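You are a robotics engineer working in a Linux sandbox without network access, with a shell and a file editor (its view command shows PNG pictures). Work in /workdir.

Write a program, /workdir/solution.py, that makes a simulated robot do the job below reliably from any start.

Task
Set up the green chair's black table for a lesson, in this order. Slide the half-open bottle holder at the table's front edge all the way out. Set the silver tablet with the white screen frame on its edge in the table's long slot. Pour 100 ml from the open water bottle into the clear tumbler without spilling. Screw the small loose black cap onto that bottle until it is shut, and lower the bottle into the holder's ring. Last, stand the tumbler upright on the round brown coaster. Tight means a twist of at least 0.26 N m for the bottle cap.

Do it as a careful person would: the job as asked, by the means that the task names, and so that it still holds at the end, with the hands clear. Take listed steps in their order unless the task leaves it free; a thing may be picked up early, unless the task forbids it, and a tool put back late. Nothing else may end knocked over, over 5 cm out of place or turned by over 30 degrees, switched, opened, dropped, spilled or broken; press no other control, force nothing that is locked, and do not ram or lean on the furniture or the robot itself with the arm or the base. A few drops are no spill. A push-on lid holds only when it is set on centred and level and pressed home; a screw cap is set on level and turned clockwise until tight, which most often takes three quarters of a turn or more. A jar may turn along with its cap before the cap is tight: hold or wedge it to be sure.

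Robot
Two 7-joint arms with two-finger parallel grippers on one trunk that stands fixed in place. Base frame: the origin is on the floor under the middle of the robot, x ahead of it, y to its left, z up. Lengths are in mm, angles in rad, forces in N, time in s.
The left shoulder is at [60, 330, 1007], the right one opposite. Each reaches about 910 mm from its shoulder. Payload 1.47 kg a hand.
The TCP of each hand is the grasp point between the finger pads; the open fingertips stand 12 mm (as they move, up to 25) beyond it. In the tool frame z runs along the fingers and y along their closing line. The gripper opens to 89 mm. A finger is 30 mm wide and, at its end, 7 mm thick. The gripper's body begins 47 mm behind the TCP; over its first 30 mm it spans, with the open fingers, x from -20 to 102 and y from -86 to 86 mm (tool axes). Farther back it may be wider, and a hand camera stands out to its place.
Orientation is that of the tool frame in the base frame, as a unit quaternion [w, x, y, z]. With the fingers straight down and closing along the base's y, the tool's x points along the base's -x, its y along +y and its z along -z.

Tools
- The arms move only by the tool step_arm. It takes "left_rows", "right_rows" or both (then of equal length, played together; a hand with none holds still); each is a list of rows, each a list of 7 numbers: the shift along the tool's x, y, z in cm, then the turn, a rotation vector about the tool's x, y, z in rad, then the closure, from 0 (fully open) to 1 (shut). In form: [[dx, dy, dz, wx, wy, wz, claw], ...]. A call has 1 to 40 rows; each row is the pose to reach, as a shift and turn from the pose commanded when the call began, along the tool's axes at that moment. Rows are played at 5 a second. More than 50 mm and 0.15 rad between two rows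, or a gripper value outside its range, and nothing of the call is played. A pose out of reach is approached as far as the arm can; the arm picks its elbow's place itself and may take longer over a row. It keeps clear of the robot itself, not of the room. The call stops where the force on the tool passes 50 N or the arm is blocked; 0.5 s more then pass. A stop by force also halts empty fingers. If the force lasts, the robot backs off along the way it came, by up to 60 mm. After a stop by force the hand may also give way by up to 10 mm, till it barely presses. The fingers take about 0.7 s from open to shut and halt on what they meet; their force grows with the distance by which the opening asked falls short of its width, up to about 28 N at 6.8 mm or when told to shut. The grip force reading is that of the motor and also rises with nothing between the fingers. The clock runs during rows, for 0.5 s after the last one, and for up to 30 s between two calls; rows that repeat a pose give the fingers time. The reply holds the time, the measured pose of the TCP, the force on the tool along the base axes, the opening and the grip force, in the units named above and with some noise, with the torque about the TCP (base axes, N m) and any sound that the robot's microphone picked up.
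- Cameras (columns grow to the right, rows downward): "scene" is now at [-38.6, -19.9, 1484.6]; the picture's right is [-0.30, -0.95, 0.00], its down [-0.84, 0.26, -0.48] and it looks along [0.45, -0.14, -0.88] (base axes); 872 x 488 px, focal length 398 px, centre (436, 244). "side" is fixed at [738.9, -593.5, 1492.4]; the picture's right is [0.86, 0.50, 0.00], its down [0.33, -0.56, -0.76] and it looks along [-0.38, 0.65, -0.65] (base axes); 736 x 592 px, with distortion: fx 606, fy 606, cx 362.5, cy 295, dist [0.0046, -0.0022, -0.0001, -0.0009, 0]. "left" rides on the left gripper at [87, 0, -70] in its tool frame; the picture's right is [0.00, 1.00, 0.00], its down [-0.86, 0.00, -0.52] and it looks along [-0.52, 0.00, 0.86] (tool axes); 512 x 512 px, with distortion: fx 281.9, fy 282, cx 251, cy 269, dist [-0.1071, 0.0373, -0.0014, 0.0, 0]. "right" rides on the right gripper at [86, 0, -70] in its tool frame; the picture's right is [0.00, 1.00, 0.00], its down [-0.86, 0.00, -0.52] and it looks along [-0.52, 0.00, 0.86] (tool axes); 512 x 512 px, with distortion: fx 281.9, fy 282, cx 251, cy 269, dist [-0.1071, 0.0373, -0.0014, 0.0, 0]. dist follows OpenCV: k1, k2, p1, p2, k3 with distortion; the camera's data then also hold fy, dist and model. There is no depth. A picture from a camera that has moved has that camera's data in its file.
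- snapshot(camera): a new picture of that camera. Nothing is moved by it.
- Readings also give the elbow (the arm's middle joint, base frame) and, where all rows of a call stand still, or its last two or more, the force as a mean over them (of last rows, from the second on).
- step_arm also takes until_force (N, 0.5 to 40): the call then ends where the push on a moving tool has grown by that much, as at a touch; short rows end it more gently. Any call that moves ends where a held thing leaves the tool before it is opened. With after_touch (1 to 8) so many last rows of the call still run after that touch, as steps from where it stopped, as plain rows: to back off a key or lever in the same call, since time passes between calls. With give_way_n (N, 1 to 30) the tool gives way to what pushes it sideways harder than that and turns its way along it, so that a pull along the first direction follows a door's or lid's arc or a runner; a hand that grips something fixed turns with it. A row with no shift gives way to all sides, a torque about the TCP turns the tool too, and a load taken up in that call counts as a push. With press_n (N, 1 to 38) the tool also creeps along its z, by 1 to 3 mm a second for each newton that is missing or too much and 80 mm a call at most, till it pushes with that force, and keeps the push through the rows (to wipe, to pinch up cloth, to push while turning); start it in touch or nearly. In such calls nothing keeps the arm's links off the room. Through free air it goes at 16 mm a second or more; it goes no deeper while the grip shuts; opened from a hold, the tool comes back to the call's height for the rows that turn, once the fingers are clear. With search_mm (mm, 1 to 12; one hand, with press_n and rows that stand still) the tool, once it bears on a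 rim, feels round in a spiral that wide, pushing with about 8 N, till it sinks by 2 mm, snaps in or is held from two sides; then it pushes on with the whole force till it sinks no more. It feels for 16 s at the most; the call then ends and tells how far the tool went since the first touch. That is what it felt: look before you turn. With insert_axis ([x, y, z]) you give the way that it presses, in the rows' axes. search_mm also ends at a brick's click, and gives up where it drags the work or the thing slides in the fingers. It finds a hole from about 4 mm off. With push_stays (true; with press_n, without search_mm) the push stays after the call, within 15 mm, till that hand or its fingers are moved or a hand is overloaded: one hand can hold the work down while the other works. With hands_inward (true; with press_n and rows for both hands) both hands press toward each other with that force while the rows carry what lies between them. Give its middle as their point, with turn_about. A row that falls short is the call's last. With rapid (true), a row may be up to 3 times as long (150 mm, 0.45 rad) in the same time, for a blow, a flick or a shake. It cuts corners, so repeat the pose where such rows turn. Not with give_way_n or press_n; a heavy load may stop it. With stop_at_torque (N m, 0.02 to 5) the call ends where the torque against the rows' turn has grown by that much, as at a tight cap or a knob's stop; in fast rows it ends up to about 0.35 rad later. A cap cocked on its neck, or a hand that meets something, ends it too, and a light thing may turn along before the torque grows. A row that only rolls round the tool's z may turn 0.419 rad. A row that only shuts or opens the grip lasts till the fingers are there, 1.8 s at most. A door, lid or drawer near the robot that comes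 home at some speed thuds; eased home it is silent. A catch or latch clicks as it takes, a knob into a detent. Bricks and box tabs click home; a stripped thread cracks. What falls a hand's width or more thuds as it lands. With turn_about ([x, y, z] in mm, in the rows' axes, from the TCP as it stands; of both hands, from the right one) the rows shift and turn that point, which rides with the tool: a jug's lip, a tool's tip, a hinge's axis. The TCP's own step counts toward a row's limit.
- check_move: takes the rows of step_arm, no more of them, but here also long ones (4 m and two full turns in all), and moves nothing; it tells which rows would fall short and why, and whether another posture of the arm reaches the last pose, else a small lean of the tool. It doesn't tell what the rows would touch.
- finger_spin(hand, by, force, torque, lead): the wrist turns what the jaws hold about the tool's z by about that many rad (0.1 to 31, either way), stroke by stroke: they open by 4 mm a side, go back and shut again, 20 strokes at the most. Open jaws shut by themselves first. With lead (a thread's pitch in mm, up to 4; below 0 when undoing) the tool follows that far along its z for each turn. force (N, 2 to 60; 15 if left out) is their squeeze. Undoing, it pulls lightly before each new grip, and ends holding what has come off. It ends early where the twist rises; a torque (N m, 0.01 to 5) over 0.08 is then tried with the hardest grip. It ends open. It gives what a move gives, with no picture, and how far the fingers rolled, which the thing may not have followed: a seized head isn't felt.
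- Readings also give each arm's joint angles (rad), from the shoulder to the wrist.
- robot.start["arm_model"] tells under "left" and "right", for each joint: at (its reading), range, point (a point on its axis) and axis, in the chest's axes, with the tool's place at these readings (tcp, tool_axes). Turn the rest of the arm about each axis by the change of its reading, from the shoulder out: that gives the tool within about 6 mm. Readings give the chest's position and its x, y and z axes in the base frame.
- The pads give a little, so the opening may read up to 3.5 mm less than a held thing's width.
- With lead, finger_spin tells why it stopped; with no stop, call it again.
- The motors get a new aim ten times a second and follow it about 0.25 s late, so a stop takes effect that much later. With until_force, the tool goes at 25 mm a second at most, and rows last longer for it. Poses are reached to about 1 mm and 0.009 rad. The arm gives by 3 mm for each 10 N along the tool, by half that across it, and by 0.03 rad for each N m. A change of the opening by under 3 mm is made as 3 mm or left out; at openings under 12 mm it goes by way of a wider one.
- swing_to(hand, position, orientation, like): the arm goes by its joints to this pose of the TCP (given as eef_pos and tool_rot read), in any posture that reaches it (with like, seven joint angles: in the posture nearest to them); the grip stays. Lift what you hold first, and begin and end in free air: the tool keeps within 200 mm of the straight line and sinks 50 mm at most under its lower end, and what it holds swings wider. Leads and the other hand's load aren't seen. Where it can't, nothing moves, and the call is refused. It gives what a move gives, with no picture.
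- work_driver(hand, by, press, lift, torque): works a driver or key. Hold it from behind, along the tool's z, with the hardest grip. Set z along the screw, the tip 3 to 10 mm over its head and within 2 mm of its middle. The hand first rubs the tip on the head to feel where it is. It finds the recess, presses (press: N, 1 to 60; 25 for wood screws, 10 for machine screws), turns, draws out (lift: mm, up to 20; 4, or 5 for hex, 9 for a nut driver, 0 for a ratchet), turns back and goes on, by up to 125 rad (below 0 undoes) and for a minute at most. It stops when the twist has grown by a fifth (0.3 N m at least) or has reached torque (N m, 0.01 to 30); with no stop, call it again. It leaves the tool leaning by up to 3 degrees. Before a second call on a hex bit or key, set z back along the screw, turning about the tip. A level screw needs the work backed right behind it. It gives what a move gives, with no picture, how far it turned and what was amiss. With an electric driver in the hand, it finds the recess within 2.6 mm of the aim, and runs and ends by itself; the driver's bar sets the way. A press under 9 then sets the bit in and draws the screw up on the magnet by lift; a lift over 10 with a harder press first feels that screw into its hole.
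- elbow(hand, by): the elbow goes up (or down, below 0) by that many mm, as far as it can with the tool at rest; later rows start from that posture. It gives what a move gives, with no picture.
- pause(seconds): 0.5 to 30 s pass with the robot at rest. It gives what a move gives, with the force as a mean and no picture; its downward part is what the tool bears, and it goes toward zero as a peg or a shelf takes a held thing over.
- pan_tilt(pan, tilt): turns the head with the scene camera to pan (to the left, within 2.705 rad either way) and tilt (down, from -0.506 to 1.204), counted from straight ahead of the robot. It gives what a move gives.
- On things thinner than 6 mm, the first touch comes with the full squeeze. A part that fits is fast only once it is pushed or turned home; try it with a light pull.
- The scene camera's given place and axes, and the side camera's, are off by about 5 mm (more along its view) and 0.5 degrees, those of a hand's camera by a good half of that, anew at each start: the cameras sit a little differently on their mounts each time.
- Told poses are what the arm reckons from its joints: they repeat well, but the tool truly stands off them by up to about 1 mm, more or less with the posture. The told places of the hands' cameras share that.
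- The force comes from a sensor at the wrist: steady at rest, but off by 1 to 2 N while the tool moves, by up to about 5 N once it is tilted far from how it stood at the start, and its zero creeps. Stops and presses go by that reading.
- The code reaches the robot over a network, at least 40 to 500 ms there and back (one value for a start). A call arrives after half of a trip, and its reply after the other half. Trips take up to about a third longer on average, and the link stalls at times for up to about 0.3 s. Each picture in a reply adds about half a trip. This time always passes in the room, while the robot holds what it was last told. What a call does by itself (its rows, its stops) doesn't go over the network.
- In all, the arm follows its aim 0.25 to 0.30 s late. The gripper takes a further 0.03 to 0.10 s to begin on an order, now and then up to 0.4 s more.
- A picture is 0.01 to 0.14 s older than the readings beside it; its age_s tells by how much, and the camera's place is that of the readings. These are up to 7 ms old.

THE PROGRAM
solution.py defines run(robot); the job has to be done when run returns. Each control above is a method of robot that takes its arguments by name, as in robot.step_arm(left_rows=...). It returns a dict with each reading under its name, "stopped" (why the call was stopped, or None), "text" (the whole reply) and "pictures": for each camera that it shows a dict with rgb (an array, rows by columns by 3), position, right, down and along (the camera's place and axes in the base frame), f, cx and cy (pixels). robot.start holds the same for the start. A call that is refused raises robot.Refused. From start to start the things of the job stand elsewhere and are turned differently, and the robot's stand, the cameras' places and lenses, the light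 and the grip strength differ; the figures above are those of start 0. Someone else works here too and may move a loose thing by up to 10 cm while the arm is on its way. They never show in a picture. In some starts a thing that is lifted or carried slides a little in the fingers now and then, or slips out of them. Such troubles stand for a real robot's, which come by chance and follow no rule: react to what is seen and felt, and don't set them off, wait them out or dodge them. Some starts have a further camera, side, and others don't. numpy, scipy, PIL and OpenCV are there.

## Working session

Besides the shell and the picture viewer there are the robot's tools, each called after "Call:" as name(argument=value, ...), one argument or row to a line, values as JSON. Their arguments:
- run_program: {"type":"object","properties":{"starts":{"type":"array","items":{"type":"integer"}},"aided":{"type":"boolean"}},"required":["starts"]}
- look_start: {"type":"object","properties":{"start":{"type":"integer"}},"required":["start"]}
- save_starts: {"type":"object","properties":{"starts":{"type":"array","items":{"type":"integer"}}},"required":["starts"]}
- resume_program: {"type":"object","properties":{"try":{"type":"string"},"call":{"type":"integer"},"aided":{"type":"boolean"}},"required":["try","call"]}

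Start 0 reads:
time: 0.0
left_eef_pos: [330.6, 209.5, 1168.7]
left_tool_rot: [0.0, 0.0, 1.0, 0.001]
left_ft_force: [0.0, 0.0, 0.0]
left_ft_torque: [0.0, 0.0, 0.0]
left_width: 88.8
left_finger_force: 0.0
left_joint angles: [1.161, -0.634, -0.438, 1.943, -0.262, 1.782, -2.396]
left_elbow: [27.0, 462.9, 1271.0]
right_eef_pos: [363.6, -143.8, 1185.0]
right_tool_rot: [0.0, 0.0, 1.0, -0.003]
right_ft_force: [0.0, 0.0, 0.0]
right_ft_torque: [0.0, 0.0, 0.0]
right_width: 88.8
right_finger_force: 0.0
right_joint angles: [1.138, -0.372, -0.424, 1.735, -0.157, 1.749, -2.428]
right_elbow: [54.0, -395.0, 1296.9]
chest position: [-0.0, 0.0, 1007.1]
chest axes: [[1.0, -0.0002, 0.0], [0.0002, 1.0, 0.0], [0.0, 0.0, 1.0]]
head pan, tilt: [-0.304, 1.075]
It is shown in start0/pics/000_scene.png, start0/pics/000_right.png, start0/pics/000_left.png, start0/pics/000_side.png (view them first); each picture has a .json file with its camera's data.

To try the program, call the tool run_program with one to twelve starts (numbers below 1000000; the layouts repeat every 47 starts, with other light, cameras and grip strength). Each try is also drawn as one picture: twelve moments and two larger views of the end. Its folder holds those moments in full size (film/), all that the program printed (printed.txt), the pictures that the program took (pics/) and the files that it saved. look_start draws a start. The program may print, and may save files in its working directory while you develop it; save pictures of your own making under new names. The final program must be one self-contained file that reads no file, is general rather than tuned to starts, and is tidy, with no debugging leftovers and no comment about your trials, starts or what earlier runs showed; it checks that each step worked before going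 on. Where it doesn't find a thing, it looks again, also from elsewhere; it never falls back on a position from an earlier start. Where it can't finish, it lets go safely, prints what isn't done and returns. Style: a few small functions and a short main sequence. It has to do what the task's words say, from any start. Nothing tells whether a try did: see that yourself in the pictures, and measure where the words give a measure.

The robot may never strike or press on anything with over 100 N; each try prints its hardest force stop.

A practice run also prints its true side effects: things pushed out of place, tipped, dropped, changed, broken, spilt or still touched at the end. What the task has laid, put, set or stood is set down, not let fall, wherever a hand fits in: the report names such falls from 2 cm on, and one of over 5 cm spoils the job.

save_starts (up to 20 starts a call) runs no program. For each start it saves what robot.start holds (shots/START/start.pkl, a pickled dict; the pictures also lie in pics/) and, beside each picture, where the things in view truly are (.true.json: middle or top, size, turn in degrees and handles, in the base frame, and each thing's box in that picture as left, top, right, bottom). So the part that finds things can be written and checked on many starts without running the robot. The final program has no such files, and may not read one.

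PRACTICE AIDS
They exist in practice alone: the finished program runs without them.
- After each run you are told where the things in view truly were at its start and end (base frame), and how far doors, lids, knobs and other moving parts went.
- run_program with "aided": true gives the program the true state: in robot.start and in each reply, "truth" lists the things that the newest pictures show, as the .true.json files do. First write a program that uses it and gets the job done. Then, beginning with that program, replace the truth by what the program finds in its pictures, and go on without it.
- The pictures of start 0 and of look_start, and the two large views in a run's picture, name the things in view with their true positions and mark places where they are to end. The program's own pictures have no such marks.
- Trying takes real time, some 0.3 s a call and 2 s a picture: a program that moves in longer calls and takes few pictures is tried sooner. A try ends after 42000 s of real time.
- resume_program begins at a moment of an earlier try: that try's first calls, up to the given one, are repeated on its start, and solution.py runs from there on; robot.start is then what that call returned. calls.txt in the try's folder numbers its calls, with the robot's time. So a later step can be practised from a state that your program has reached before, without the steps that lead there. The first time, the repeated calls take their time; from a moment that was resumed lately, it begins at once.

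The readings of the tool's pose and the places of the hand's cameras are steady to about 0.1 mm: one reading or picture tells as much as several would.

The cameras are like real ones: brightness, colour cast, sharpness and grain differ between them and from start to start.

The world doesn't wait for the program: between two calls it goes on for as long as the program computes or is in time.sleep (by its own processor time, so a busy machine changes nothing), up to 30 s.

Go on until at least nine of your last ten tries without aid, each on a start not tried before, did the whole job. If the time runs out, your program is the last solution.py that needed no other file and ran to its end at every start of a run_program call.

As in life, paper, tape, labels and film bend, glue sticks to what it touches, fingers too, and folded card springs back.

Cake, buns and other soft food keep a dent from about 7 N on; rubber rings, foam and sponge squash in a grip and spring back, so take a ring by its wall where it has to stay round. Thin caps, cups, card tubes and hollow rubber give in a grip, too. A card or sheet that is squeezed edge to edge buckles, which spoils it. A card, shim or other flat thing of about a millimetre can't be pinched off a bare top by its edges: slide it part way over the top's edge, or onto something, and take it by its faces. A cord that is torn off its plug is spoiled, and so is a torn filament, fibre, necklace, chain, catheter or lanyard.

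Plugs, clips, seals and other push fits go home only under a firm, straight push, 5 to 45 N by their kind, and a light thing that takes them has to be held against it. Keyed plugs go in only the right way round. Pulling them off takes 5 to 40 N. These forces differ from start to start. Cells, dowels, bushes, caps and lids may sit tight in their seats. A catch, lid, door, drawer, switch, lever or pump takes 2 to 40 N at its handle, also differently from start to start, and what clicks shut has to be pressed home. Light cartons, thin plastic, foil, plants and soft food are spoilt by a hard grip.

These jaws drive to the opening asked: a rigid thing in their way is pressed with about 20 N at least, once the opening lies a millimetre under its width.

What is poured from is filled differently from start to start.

```bash
cd /workdir; ls -laR . | head -50; for f in start0/pics/*.json; do echo $f; cat $f; echo; done; nproc; free -g; python3 -c "import cv2, numpy, scipy; print(cv2.__version__, numpy.__version__, scipy.__version__)"; pip list 2>/dev/null | head -50
```

```text
.:
total 16
drwxr-xr-x  4 agent agent 4096 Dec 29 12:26 .
drwxr-xr-x 22 root  root  4096 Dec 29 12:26 ..
drwxr-xr-x  2 agent agent 4096 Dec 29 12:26 pics
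drwxr-xr-x  3 agent agent 4096 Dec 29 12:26 start0

./pics:
total 8
drwxr-xr-x 2 agent agent 4096 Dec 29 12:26 .
drwxr-xr-x 4 agent agent 4096 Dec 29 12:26 ..

./start0:
total 12
drwxr-xr-x 3 agent agent 4096 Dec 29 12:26 .
drwxr-xr-x 4 agent agent 4096 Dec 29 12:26 ..
drwxr-xr-x 2 agent agent 4096 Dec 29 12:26 pics

./start0/pics:
total 1888
drwxr-xr-x 2 agent agent   4096 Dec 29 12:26 .
drwxr-xr-x 3 agent agent   4096 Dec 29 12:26 ..
-rw-r--r-- 1 agent agent    269 Jan  1  1970 000_left.json
-rw-r--r-- 1 agent agent 339416 Jan  1  1970 000_left.png
-rw-r--r-- 1 agent agent    269 Jan  1  1970 000_right.json
-rw-r--r-- 1 agent agent 309513 Jan  1  1970 000_right.png
-rw-r--r-- 1 agent agent    194 Jan  1  1970 000_scene.json
-rw-r--r-- 1 agent agent 606591 Jan  1  1970 000_scene.png
-rw-r--r-- 1 agent agent    275 Jan  1  1970 000_side.json
-rw-r--r-- 1 agent agent 646924 Jan  1  1970 000_side.png
start0/pics/000_left.json
{"position": [243.7, 210.3, 1238.2], "right": [0.0008, 1.0, 0.0009], "down": [0.8556, -0.0012, 0.5176], "along": [0.5176, 0.0004, -0.8556], "f": 281.9, "cx": 251.0, "cy": 269.0, "fy": 282.0, "dist": [-0.1071, 0.0373, -0.0014, 0.0, 0], "model": "radial", "age_s": 0.029}
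start0/pics/000_right.json
{"position": [277.1, -143.8, 1255.1], "right": [0.0011, 1.0, -0.0075], "down": [0.8557, 0.003, 0.5174], "along": [0.5174, -0.007, -0.8557], "f": 281.9, "cx": 251.0, "cy": 269.0, "fy": 282.0, "dist": [-0.1071, 0.0373, -0.0014, 0.0, 0], "model": "radial", "age_s": 0.033}
start0/pics/000_scene.json
{"position": [-38.6, -19.9, 1484.6], "right": [-0.2997, -0.954, 0.0], "down": [-0.8395, 0.2637, -0.4751], "along": [0.4532, -0.1424, -0.88], "f": 397.8, "cx": 436.0, "cy": 244.0, "age_s": 0.049}
start0/pics/000_side.json
{"position": [738.9, -593.5, 1492.4], "right": [0.8634, 0.5045, 0.0], "down": [0.3294, -0.5638, -0.7574], "along": [-0.3821, 0.6539, -0.653], "f": 606.0, "cx": 362.5, "cy": 295.0, "fy": 606.0, "dist": [0.0046, -0.0022, -0.0001, -0.0009, 0], "model": "radial", "age_s": 0.051}
2
               total        used        free      shared  buff/cache   available
Mem:               3           0           3           0           0           3
Swap:              0           0           0
4.12.0 2.3.5 1.16.1
```

View /workdir/start0/pics/000_scene.png

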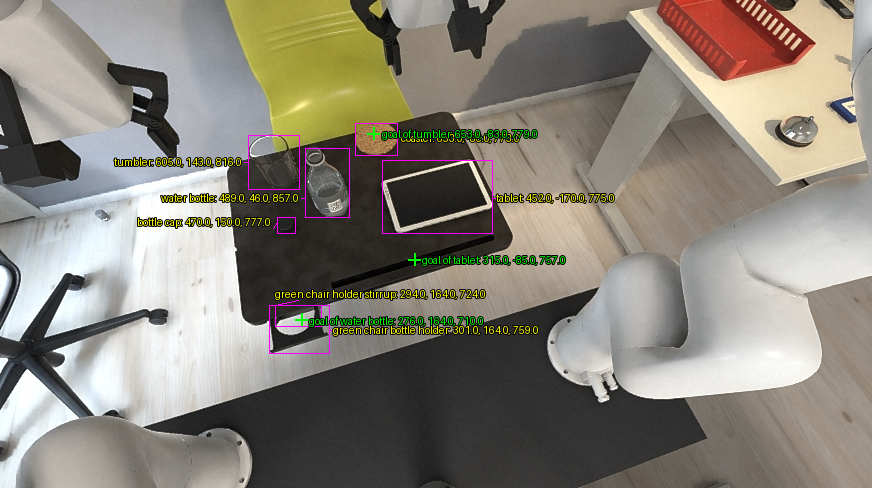

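View /workdir/start0/pics/000_side.png

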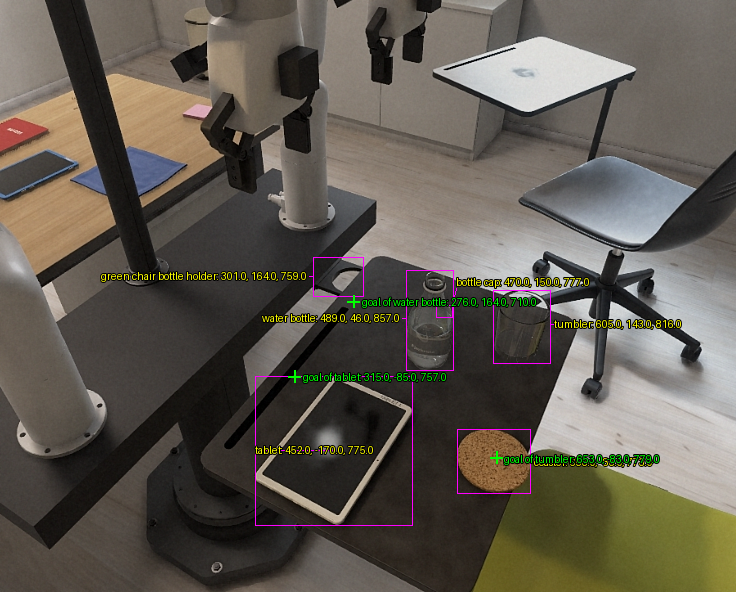

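View /workdir/start0/pics/000_left.png

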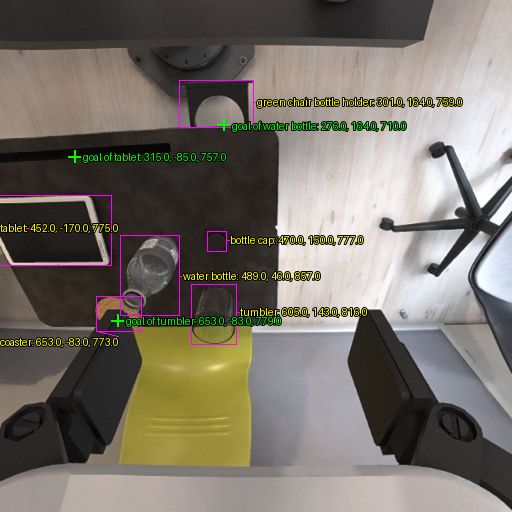

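View /workdir/start0/pics/000_right.png

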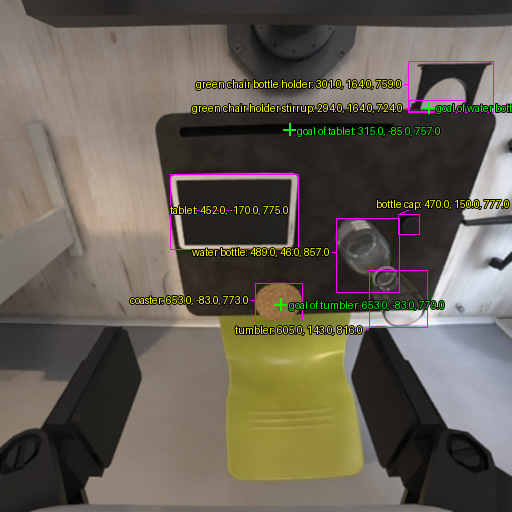

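Call:
save_starts(
  starts=[0,1,2,3,4,5,6,7,8,9,10,11,12,13,14,15,16,17,18,19],
)

```text
shots/0: start.pkl, pics/000_scene.true.json, pics/000_right.true.json, pics/000_left.true.json, pics/000_side.true.json
shots/1: start.pkl, pics/000_scene.true.json, pics/000_right.true.json, pics/000_left.true.json, pics/000_side.true.json
shots/2: start.pkl, pics/000_scene.true.json, pics/000_right.true.json, pics/000_left.true.json, pics/000_side.true.json
shots/3: start.pkl, pics/000_scene.true.json, pics/000_right.true.json, pics/000_left.true.json, pics/000_side.true.json
shots/4: start.pkl, pics/000_scene.true.json, pics/000_right.true.json, pics/000_left.true.json, pics/000_side.true.json
shots/5: start.pkl, pics/000_scene.true.json, pics/000_right.true.json, pics/000_left.true.json, pics/000_side.true.json
shots/6: start.pkl, pics/000_scene.true.json, pics/000_right.true.json, pics/000_left.true.json, pics/000_side.true.json
shots/7: start.pkl, pics/000_scene.true.json, pics/000_right.true.json, pics/000_left.true.json, pics/000_side.true.json
shots/8: start.pkl, pics/000_scene.true.json, pics/000_right.true.json, pics/000_left.true.json, pics/000_side.true.json
shots/9: start.pkl, pics/000_scene.true.json, pics/000_right.true.json, pics/000_left.true.json, pics/000_side.true.json
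shots/10: start.pkl, pics/000_scene.true.json, pics/000_right.true.json, pics/000_left.true.json, pics/000_side.true.json
shots/11: start.pkl, pics/000_scene.true.json, pics/000_right.true.json, pics/000_left.true.json, pics/000_side.true.json
shots/12: start.pkl, pics/000_scene.true.json, pics/000_right.true.json, pics/000_left.true.json, pics/000_side.true.json
shots/13: start.pkl, pics/000_scene.true.json, pics/000_right.true.json, pics/000_left.true.json, pics/000_side.true.json
shots/14: start.pkl, pics/000_scene.true.json, pics/000_right.true.json, pics/000_left.true.json, pics/000_side.true.json
shots/15: start.pkl, pics/000_scene.true.json, pics/000_right.true.json, pics/000_left.true.json, pics/000_side.true.json
shots/16: start.pkl, pics/000_scene.true.json, pics/000_right.true.json, pics/000_left.true.json, pics/000_side.true.json
shots/17: start.pkl, pics/000_scene.true.json, pics/000_right.true.json, pics/000_left.true.json, pics/000_side.true.json
shots/18: start.pkl, pics/000_scene.true.json, pics/000_right.true.json, pics/000_left.true.json, pics/000_side.true.json
shots/19: start.pkl, pics/000_scene.true.json, pics/000_right.true.json, pics/000_left.true.json, pics/000_side.true.json
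```

```bash
cd /workdir; ls shots/0 shots/0/pics; for f in shots/0/pics/*.true.json; do echo $f; cat $f; echo; done; python3 -c "
import pickle
d=pickle.load(open('shots/0/start.pkl','rb'))
for k,v in d.items():
    if k=='pictures':
        for c,p in v.items(): print(c,{a:(b.shape if a=='rgb' else b) for a,b in p.items()})
    else: print(k,repr(v))
"
```

```text
shots/0:
pics
start.pkl

shots/0/pics:
000_left.json
000_left.png
000_left.true.json
000_right.json
000_right.png
000_right.true.json
000_scene.json
000_scene.png
000_scene.true.json
000_side.json
000_side.png
000_side.true.json
shots/0/pics/000_left.true.json
{"time_s": 0.0, "things": [{"name": "green chair bottle holder", "centre": [301.0, 164.0, 759.0], "handles": [[235.0, 162.0, 751.0]], "moves": "slides", "axis": [-1.0, -0.03, 0.0], "now": 60.0, "shut_open": [0.0, 102.0], "box": [179, 80, 253, 127]}, {"name": "tablet", "centre": [452.0, -170.0, 775.0], "size": [138.0, 10.0, 213.0], "yaw": -180.0, "tilt": 90, "foot_top_z": [770.0, 780.0], "box": [-20, 195, 111, 265]}, {"name": "green chair tablet slot", "top": [315.0, -85.0, 757.0], "size": [340.0, 15.0], "yaw": -89.0}, {"name": "water bottle", "centre": [489.0, 46.0, 857.0], "size": [71.0, 69.0, 174.0], "yaw": -97.0, "tilt": 0, "foot_top_z": [770.0, 944.0], "box": [120, 235, 179, 315]}, {"name": "tumbler", "centre": [605.0, 143.0, 816.0], "size": [80.0, 78.0, 92.0], "yaw": 125.0, "tilt": 0, "foot_top_z": [770.0, 862.0], "box": [191, 284, 236, 344]}, {"name": "green chair bottle holder ring", "top": [276.0, 164.0, 710.0], "size": [76.0, 76.0], "yaw": -89.0}, {"name": "coaster", "centre": [653.0, -83.0, 773.0], "size": [100.0, 100.0, 6.0], "yaw": -95.0, "tilt": 0, "foot_top_z": [770.0, 776.0], "box": [96, 296, 141, 331]}, {"name": "bottle cap", "centre":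 [470.0, 150.0, 777.0], "size": [32.0, 32.0, 16.0], "yaw": -90.0, "tilt": 0, "foot_top_z": [770.0, 785.0], "box": [207, 231, 226, 251]}, {"name": "green chair holder stirrup", "centre": [294.0, 164.0, 724.0], "moves": "turns", "axis": [-0.03, 1.0, 0.0], "pivot": [276.0, 164.0, 748.0], "now": -37.1, "shut_open": [-90.0, 0.0]}]}
shots/0/pics/000_right.true.json
{"time_s": 0.0, "things": [{"name": "green chair bottle holder", "centre": [301.0, 164.0, 759.0], "handles": [[235.0, 162.0, 751.0]], "moves": "slides", "axis": [-1.0, -0.03, 0.0], "now": 60.0, "shut_open": [0.0, 102.0], "box": [408, 61, 493, 112]}, {"name": "tablet", "centre": [452.0, -170.0, 775.0], "size": [138.0, 10.0, 213.0], "yaw": -180.0, "tilt": 90, "foot_top_z": [770.0, 780.0], "box": [170, 174, 298, 249]}, {"name": "green chair tablet slot", "top": [315.0, -85.0, 757.0], "size": [340.0, 15.0], "yaw": -89.0}, {"name": "water bottle", "centre": [489.0, 46.0, 857.0], "size": [71.0, 69.0, 174.0], "yaw": -97.0, "tilt": 0, "foot_top_z": [770.0, 944.0], "box": [336, 218, 399, 292]}, {"name": "tumbler", "centre": [605.0, 143.0, 816.0], "size": [80.0, 78.0, 92.0], "yaw": 125.0, "tilt": 0, "foot_top_z": [770.0, 862.0], "box": [369, 270, 427, 327]}, {"name": "green chair bottle holder ring", "top": [276.0, 164.0, 710.0], "size": [76.0, 76.0], "yaw": -89.0}, {"name": "coaster", "centre": [653.0, -83.0, 773.0], "size": [100.0, 100.0, 6.0], "yaw": -95.0, "tilt": 0, "foot_top_z": [770.0, 776.0], "box": [255, 283, 302, 321]}, {"name": "bottle cap", "centre": [470.0, 150.0, 777.0], "size": [32.0, 32.0, 16.0], "yaw": -90.0, "tilt": 0, "foot_top_z": [770.0, 785.0], "box": [398, 214, 419, 234]}, {"name": "green chair holder stirrup", "centre": [294.0, 164.0, 724.0], "moves": "turns", "axis": [-0.03, 1.0, 0.0], "pivot": [276.0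, 164.0, 748.0], "now": -37.1, "shut_open": [-90.0, 0.0], "box": [409, 100, 465, 111]}]}
shots/0/pics/000_scene.true.json
{"time_s": 0.0, "things": [{"name": "green chair bottle holder", "centre": [301.0, 164.0, 759.0], "handles": [[235.0, 162.0, 751.0]], "moves": "slides", "axis": [-1.0, -0.03, 0.0], "now": 60.0, "shut_open": [0.0, 102.0], "box": [269, 305, 329, 353]}, {"name": "tablet", "centre": [452.0, -170.0, 775.0], "size": [138.0, 10.0, 213.0], "yaw": -180.0, "tilt": 90, "foot_top_z": [770.0, 780.0], "box": [382, 160, 492, 233]}, {"name": "green chair tablet slot", "top": [315.0, -85.0, 757.0], "size": [340.0, 15.0], "yaw": -89.0}, {"name": "water bottle", "centre": [489.0, 46.0, 857.0], "size": [71.0, 69.0, 174.0], "yaw": -97.0, "tilt": 0, "foot_top_z": [770.0, 944.0], "box": [305, 148, 349, 217]}, {"name": "tumbler", "centre": [605.0, 143.0, 816.0], "size": [80.0, 78.0, 92.0], "yaw": 125.0, "tilt": 0, "foot_top_z": [770.0, 862.0], "box": [248, 135, 299, 189]}, {"name": "green chair bottle holder ring", "top": [276.0, 164.0, 710.0], "size": [76.0, 76.0], "yaw": -89.0}, {"name": "coaster", "centre": [653.0, -83.0, 773.0], "size": [100.0, 100.0, 6.0], "yaw": -95.0, "tilt": 0, "foot_top_z": [770.0, 776.0], "box": [355, 123, 397, 155]}, {"name": "bottle cap", "centre": [470.0, 150.0, 777.0], "size": [32.0, 32.0, 16.0], "yaw": -90.0, "tilt": 0, "foot_top_z": [770.0, 785.0], "box": [277, 217, 295, 233]}, {"name": "green chair holder stirrup", "centre": [294.0, 164.0, 724.0], "moves": "turns", "axis": [-0.03, 1.0, 0.0], "pivot": [276.0, 164.0, 748.0], "now": -37.1, "shut_open": [-90.0, 0.0], "box": [275, 305, 321, 326]}]}
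shots/0/pics/000_side.true.json
{"time_s": 0.0, "things": [{"name": "green chair bottle holder", "centre": [301.0, 164.0, 759.0], "handles": [[235.0, 162.0, 751.0]], "moves": "slides", "axis": [-1.0, -0.03, 0.0], "now": 60.0, "shut_open": [0.0, 102.0], "box": [313, 257, 363, 296]}, {"name": "tablet", "centre": [452.0, -170.0, 775.0], "size": [138.0, 10.0, 213.0], "yaw": -180.0, "tilt": 90, "foot_top_z": [770.0, 780.0], "box": [255, 376, 412, 525]}, {"name": "green chair tablet slot", "top": [315.0, -85.0, 757.0], "size": [340.0, 15.0], "yaw": -89.0}, {"name": "water bottle", "centre": [489.0, 46.0, 857.0], "size": [71.0, 69.0, 174.0], "yaw": -97.0, "tilt": 0, "foot_top_z": [770.0, 944.0], "box": [406, 270, 453, 370]}, {"name": "tumbler", "centre": [605.0, 143.0, 816.0], "size": [80.0, 78.0, 92.0], "yaw": 125.0, "tilt": 0, "foot_top_z": [770.0, 862.0], "box": [493, 290, 550, 363]}, {"name": "green chair bottle holder ring", "top": [276.0, 164.0, 710.0], "size": [76.0, 76.0], "yaw": -89.0}, {"name": "coaster", "centre": [653.0, -83.0, 773.0], "size": [100.0, 100.0, 6.0], "yaw": -95.0, "tilt": 0, "foot_top_z": [770.0, 776.0], "box": [457, 429, 530, 493]}, {"name": "bottle cap", "centre": [470.0, 150.0, 777.0], "size": [32.0, 32.0, 16.0], "yaw": -90.0, "tilt": 0, "foot_top_z": [770.0, 785.0], "box": [436, 305, 452, 317]}, {"name": "green chair holder stirrup", "centre": [294.0, 164.0, 724.0], "moves": "turns", "axis": [-0.03, 1.0, 0.0], "pivot": [276.0, 164.0, 748.0], "now": -37.1, "shut_open": [-90.0, 0.0]}]}
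stopped None
text 'time: 0.0\nleft_eef_pos: [330.6, 209.5, 1168.7]\nleft_tool_rot: [0.0, 0.0, 1.0, 0.001]\nleft_ft_force: [0.0, 0.0, 0.0]\nleft_ft_torque: [0.0, 0.0, 0.0]\nleft_width: 88.8\nleft_finger_force: 0.0\nleft_joint angles: [1.161, -0.634, -0.438, 1.943, -0.262, 1.782, -2.396]\nleft_elbow: [27.0, 462.9, 1271.0]\nright_eef_pos: [363.6, -143.8, 1185.0]\nright_tool_rot: [0.0, 0.0, 1.0, -0.003]\nright_ft_force: [0.0, 0.0, 0.0]\nright_ft_torque: [0.0, 0.0, 0.0]\nright_width: 88.8\nright_finger_force: 0.0\nright_joint angles: [1.138, -0.372, -0.424, 1.735, -0.157, 1.749, -2.428]\nright_elbow: [54.0, -395.0, 1296.9]\nchest position: [-0.0, 0.0, 1007.1]\nchest axes: [[1.0, -0.0002, 0.0], [0.0002, 1.0, 0.0], [0.0, 0.0, 1.0]]\nhead pan, tilt: [-0.304, 1.075]'
time 0.0
left_eef_pos [330.6, 209.5, 1168.7]
left_tool_rot [0.0, 0.0, 1.0, 0.001]
left_ft_force [0.0, 0.0, 0.0]
left_ft_torque [0.0, 0.0, 0.0]
left_width 88.8
left_finger_force 0.0
left_joint angles [1.161, -0.634, -0.438, 1.943, -0.262, 1.782, -2.396]
left_elbow [27.0, 462.9, 1271.0]
right_eef_pos [363.6, -143.8, 1185.0]
right_tool_rot [0.0, 0.0, 1.0, -0.003]
right_ft_force [0.0, 0.0, 0.0]
right_ft_torque [0.0, 0.0, 0.0]
right_width 88.8
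right_finger_force 0.0
right_joint angles [1.138, -0.372, -0.424, 1.735, -0.157, 1.749, -2.428]
right_elbow [54.0, -395.0, 1296.9]
chest position [-0.0, 0.0, 1007.1]
chest axes [[1.0, -0.0002, 0.0], [0.0002, 1.0, 0.0], [0.0, 0.0, 1.0]]
head pan, tilt [-0.304, 1.075]
scene {'position': array([ -38.6,  -19.9, 1484.6]), 'right': array([-0.2997, -0.954 ,  0.    ]), 'down': array([-0.8395,  0.2637, -0.4751]), 'along': array([ 0.4532, -0.1424, -0.88  ]), 'f': 397.8, 'cx': 436.0, 'cy': 244.0, 'age_s': 0.049, 'rgb': (488, 872, 3)}
right {'position': array([ 277.1, -143.8, 1255.1]), 'right': array([ 0.0011,  1.    , -0.0075]), 'down': array([0.8557, 0.003 , 0.5174]), 'along': array([ 0.5174, -0.007 , -0.8557]), 'f': 281.9, 'cx': 251.0, 'cy': 269.0, 'fy': 282.0, 'dist': array([-0.1071,  0.0373, -0.0014,  0.    ,  0.    ]), 'model': 'radial', 'age_s': 0.033, 'rgb': (512, 512, 3)}
left {'position': array([ 243.7,  210.3, 1238.2]), 'right': array([8.e-04, 1.e+00, 9.e-04]), 'down': array([ 0.8556, -0.0012,  0.5176]), 'along': array([ 5.176e-01,  4.000e-04, -8.556e-01]), 'f': 281.9, 'cx': 251.0, 'cy': 269.0, 'fy': 282.0, 'dist': array([-0.1071,  0.0373, -0.0014,  0.    ,  0.    ]), 'model': 'radial', 'age_s': 0.029, 'rgb': (512, 512, 3)}
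side {'position': array([ 738.9, -593.5, 1492.4]), 'right': array([0.8634, 0.5045, 0.    ]), 'down': array([ 0.3294, -0.5638, -0.7574]), 'along': array([-0.3821,  0.6539, -0.653 ]), 'f': 606.0, 'cx': 362.5, 'cy': 295.0, 'fy': 606.0, 'dist': array([ 0.0046, -0.0022, -0.0001, -0.0009,  0.    ]), 'model': 'radial', 'age_s': 0.051, 'rgb': (592, 736, 3)}
arm_model {'left': {'at': [1.16134, -0.63425, -0.43738, 1.94203, -0.26128, 1.78111, -2.39581], 'range': [[-3.05433, 3.05433], [-2.02458, 2.05949], [-3.05433, 3.05433], [-0.05236, 3.15905], [-3.05433, 3.05433], [-1.65806, 3.10669], [-3.05433, 3.05433]], 'point': [[60.0, 330.0, 0.0], [60.0, 330.0, 0.0], [-9.1, 489.3, 236.0], [26.5, 463.0, 264.2], [274.6, 260.8, 408.7], [274.6, 260.8, 408.7], [330.5, 209.4, 311.6]], 'axis': [[0.0, 0.0, -1.0], [0.9174, 0.398, 0.0], [0.2359, -0.5436, -0.8055], [0.6952, 0.6736, -0.251], [-0.7183, 0.6639, -0.208], [0.6784, 0.7346, 0.0018], [-0.0006, -0.0018, 1.0]], 'slides': [False, False, False, False, False, False, False], 'tcp': [330.6, 209.7, 161.8], 'tool_axes': [[-1.0, 0.0, -0.0006], [0.0, 1.0, 0.0018], [0.0006, 0.0018, -1.0]]}, 'right': {'at': [1.13865, -0.37158, -0.42394, 1.73556, -0.15743, 1.74934, -2.42845], 'range': [[-3.05433, 3.05433], [-2.02458, 2.05949], [-3.05433, 3.05433], [-0.05236, 3.15905], [-3.05433, 3.05433], [-1.65806, 3.10669], [-3.05433, 3.05433]], 'point': [[60.0, -330.0, 0.0], [60.0, -330.0, 0.0], [15.4, -426.6, 273.0], [53.7, -395.2, 290.4], [306.3, -191.9, 425.3], [306.3, -191.9, 425.3], [363.8, -142.8, 328.0]], 'axis': [[0.0, 0.0, 1.0], [-0.9081, 0.4188, 0.0], [-0.1521, -0.3297, 0.9318], [-0.6672, 0.7298, 0.1493], [0.7443, 0.6449, 0.1736], [-0.6541, 0.7564, -0.0051], [0.0003, -0.0065, -1.0]], 'slides': [False, False, False, False, False, False, False], 'tcp': [363.9, -143.8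, 178.2], 'tool_axes': [[-1.0, 0.0001, -0.0003], [0.0001, 1.0, -0.0065], [0.0003, -0.0065, -1.0]]}}
```

Call:
save_starts(
  starts=[20,21,22,23,24,25,26,27,28,29,30,31,32,33,34,35,36,37,38,39],
)

```text
shots/20: start.pkl, pics/000_scene.true.json, pics/000_right.true.json, pics/000_left.true.json, pics/000_side.true.json
shots/21: start.pkl, pics/000_scene.true.json, pics/000_right.true.json, pics/000_left.true.json, pics/000_side.true.json
shots/22: start.pkl, pics/000_scene.true.json, pics/000_right.true.json, pics/000_left.true.json, pics/000_side.true.json
shots/23: start.pkl, pics/000_scene.true.json, pics/000_right.true.json, pics/000_left.true.json, pics/000_side.true.json
shots/24: start.pkl, pics/000_scene.true.json, pics/000_right.true.json, pics/000_left.true.json, pics/000_side.true.json
shots/25: start.pkl, pics/000_scene.true.json, pics/000_right.true.json, pics/000_left.true.json, pics/000_side.true.json
shots/26: start.pkl, pics/000_scene.true.json, pics/000_right.true.json, pics/000_left.true.json, pics/000_side.true.json
shots/27: start.pkl, pics/000_scene.true.json, pics/000_right.true.json, pics/000_left.true.json, pics/000_side.true.json
shots/28: start.pkl, pics/000_scene.true.json, pics/000_right.true.json, pics/000_left.true.json, pics/000_side.true.json
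shots/29: start.pkl, pics/000_scene.true.json, pics/000_right.true.json, pics/000_left.true.json, pics/000_side.true.json
shots/30: start.pkl, pics/000_scene.true.json, pics/000_right.true.json, pics/000_left.true.json, pics/000_side.true.json
shots/31: start.pkl, pics/000_scene.true.json, pics/000_right.true.json, pics/000_left.true.json, pics/000_side.true.json
shots/32: start.pkl, pics/000_scene.true.json, pics/000_right.true.json, pics/000_left.true.json, pics/000_side.true.json
shots/33: start.pkl, pics/000_scene.true.json, pics/000_right.true.json, pics/000_left.true.json, pics/000_side.true.json
shots/34: start.pkl, pics/000_scene.true.json, pics/000_right.true.json, pics/000_left.true.json, pics/000_side.true.json
shots/35: start.pkl, pics/000_scene.true.json, pics/000_right.true.json, pics/000_left.true.json, pics/000_side.true.json
shots/36: start.pkl, pics/000_scene.true.json, pics/000_right.true.json, pics/000_left.true.json, pics/000_side.true.json
shots/37: start.pkl, pics/000_scene.true.json, pics/000_right.true.json, pics/000_left.true.json, pics/000_side.true.json
shots/38: start.pkl, pics/000_scene.true.json, pics/000_right.true.json, pics/000_left.true.json, pics/000_side.true.json
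shots/39: start.pkl, pics/000_scene.true.json, pics/000_right.true.json, pics/000_left.true.json, pics/000_side.true.json
```

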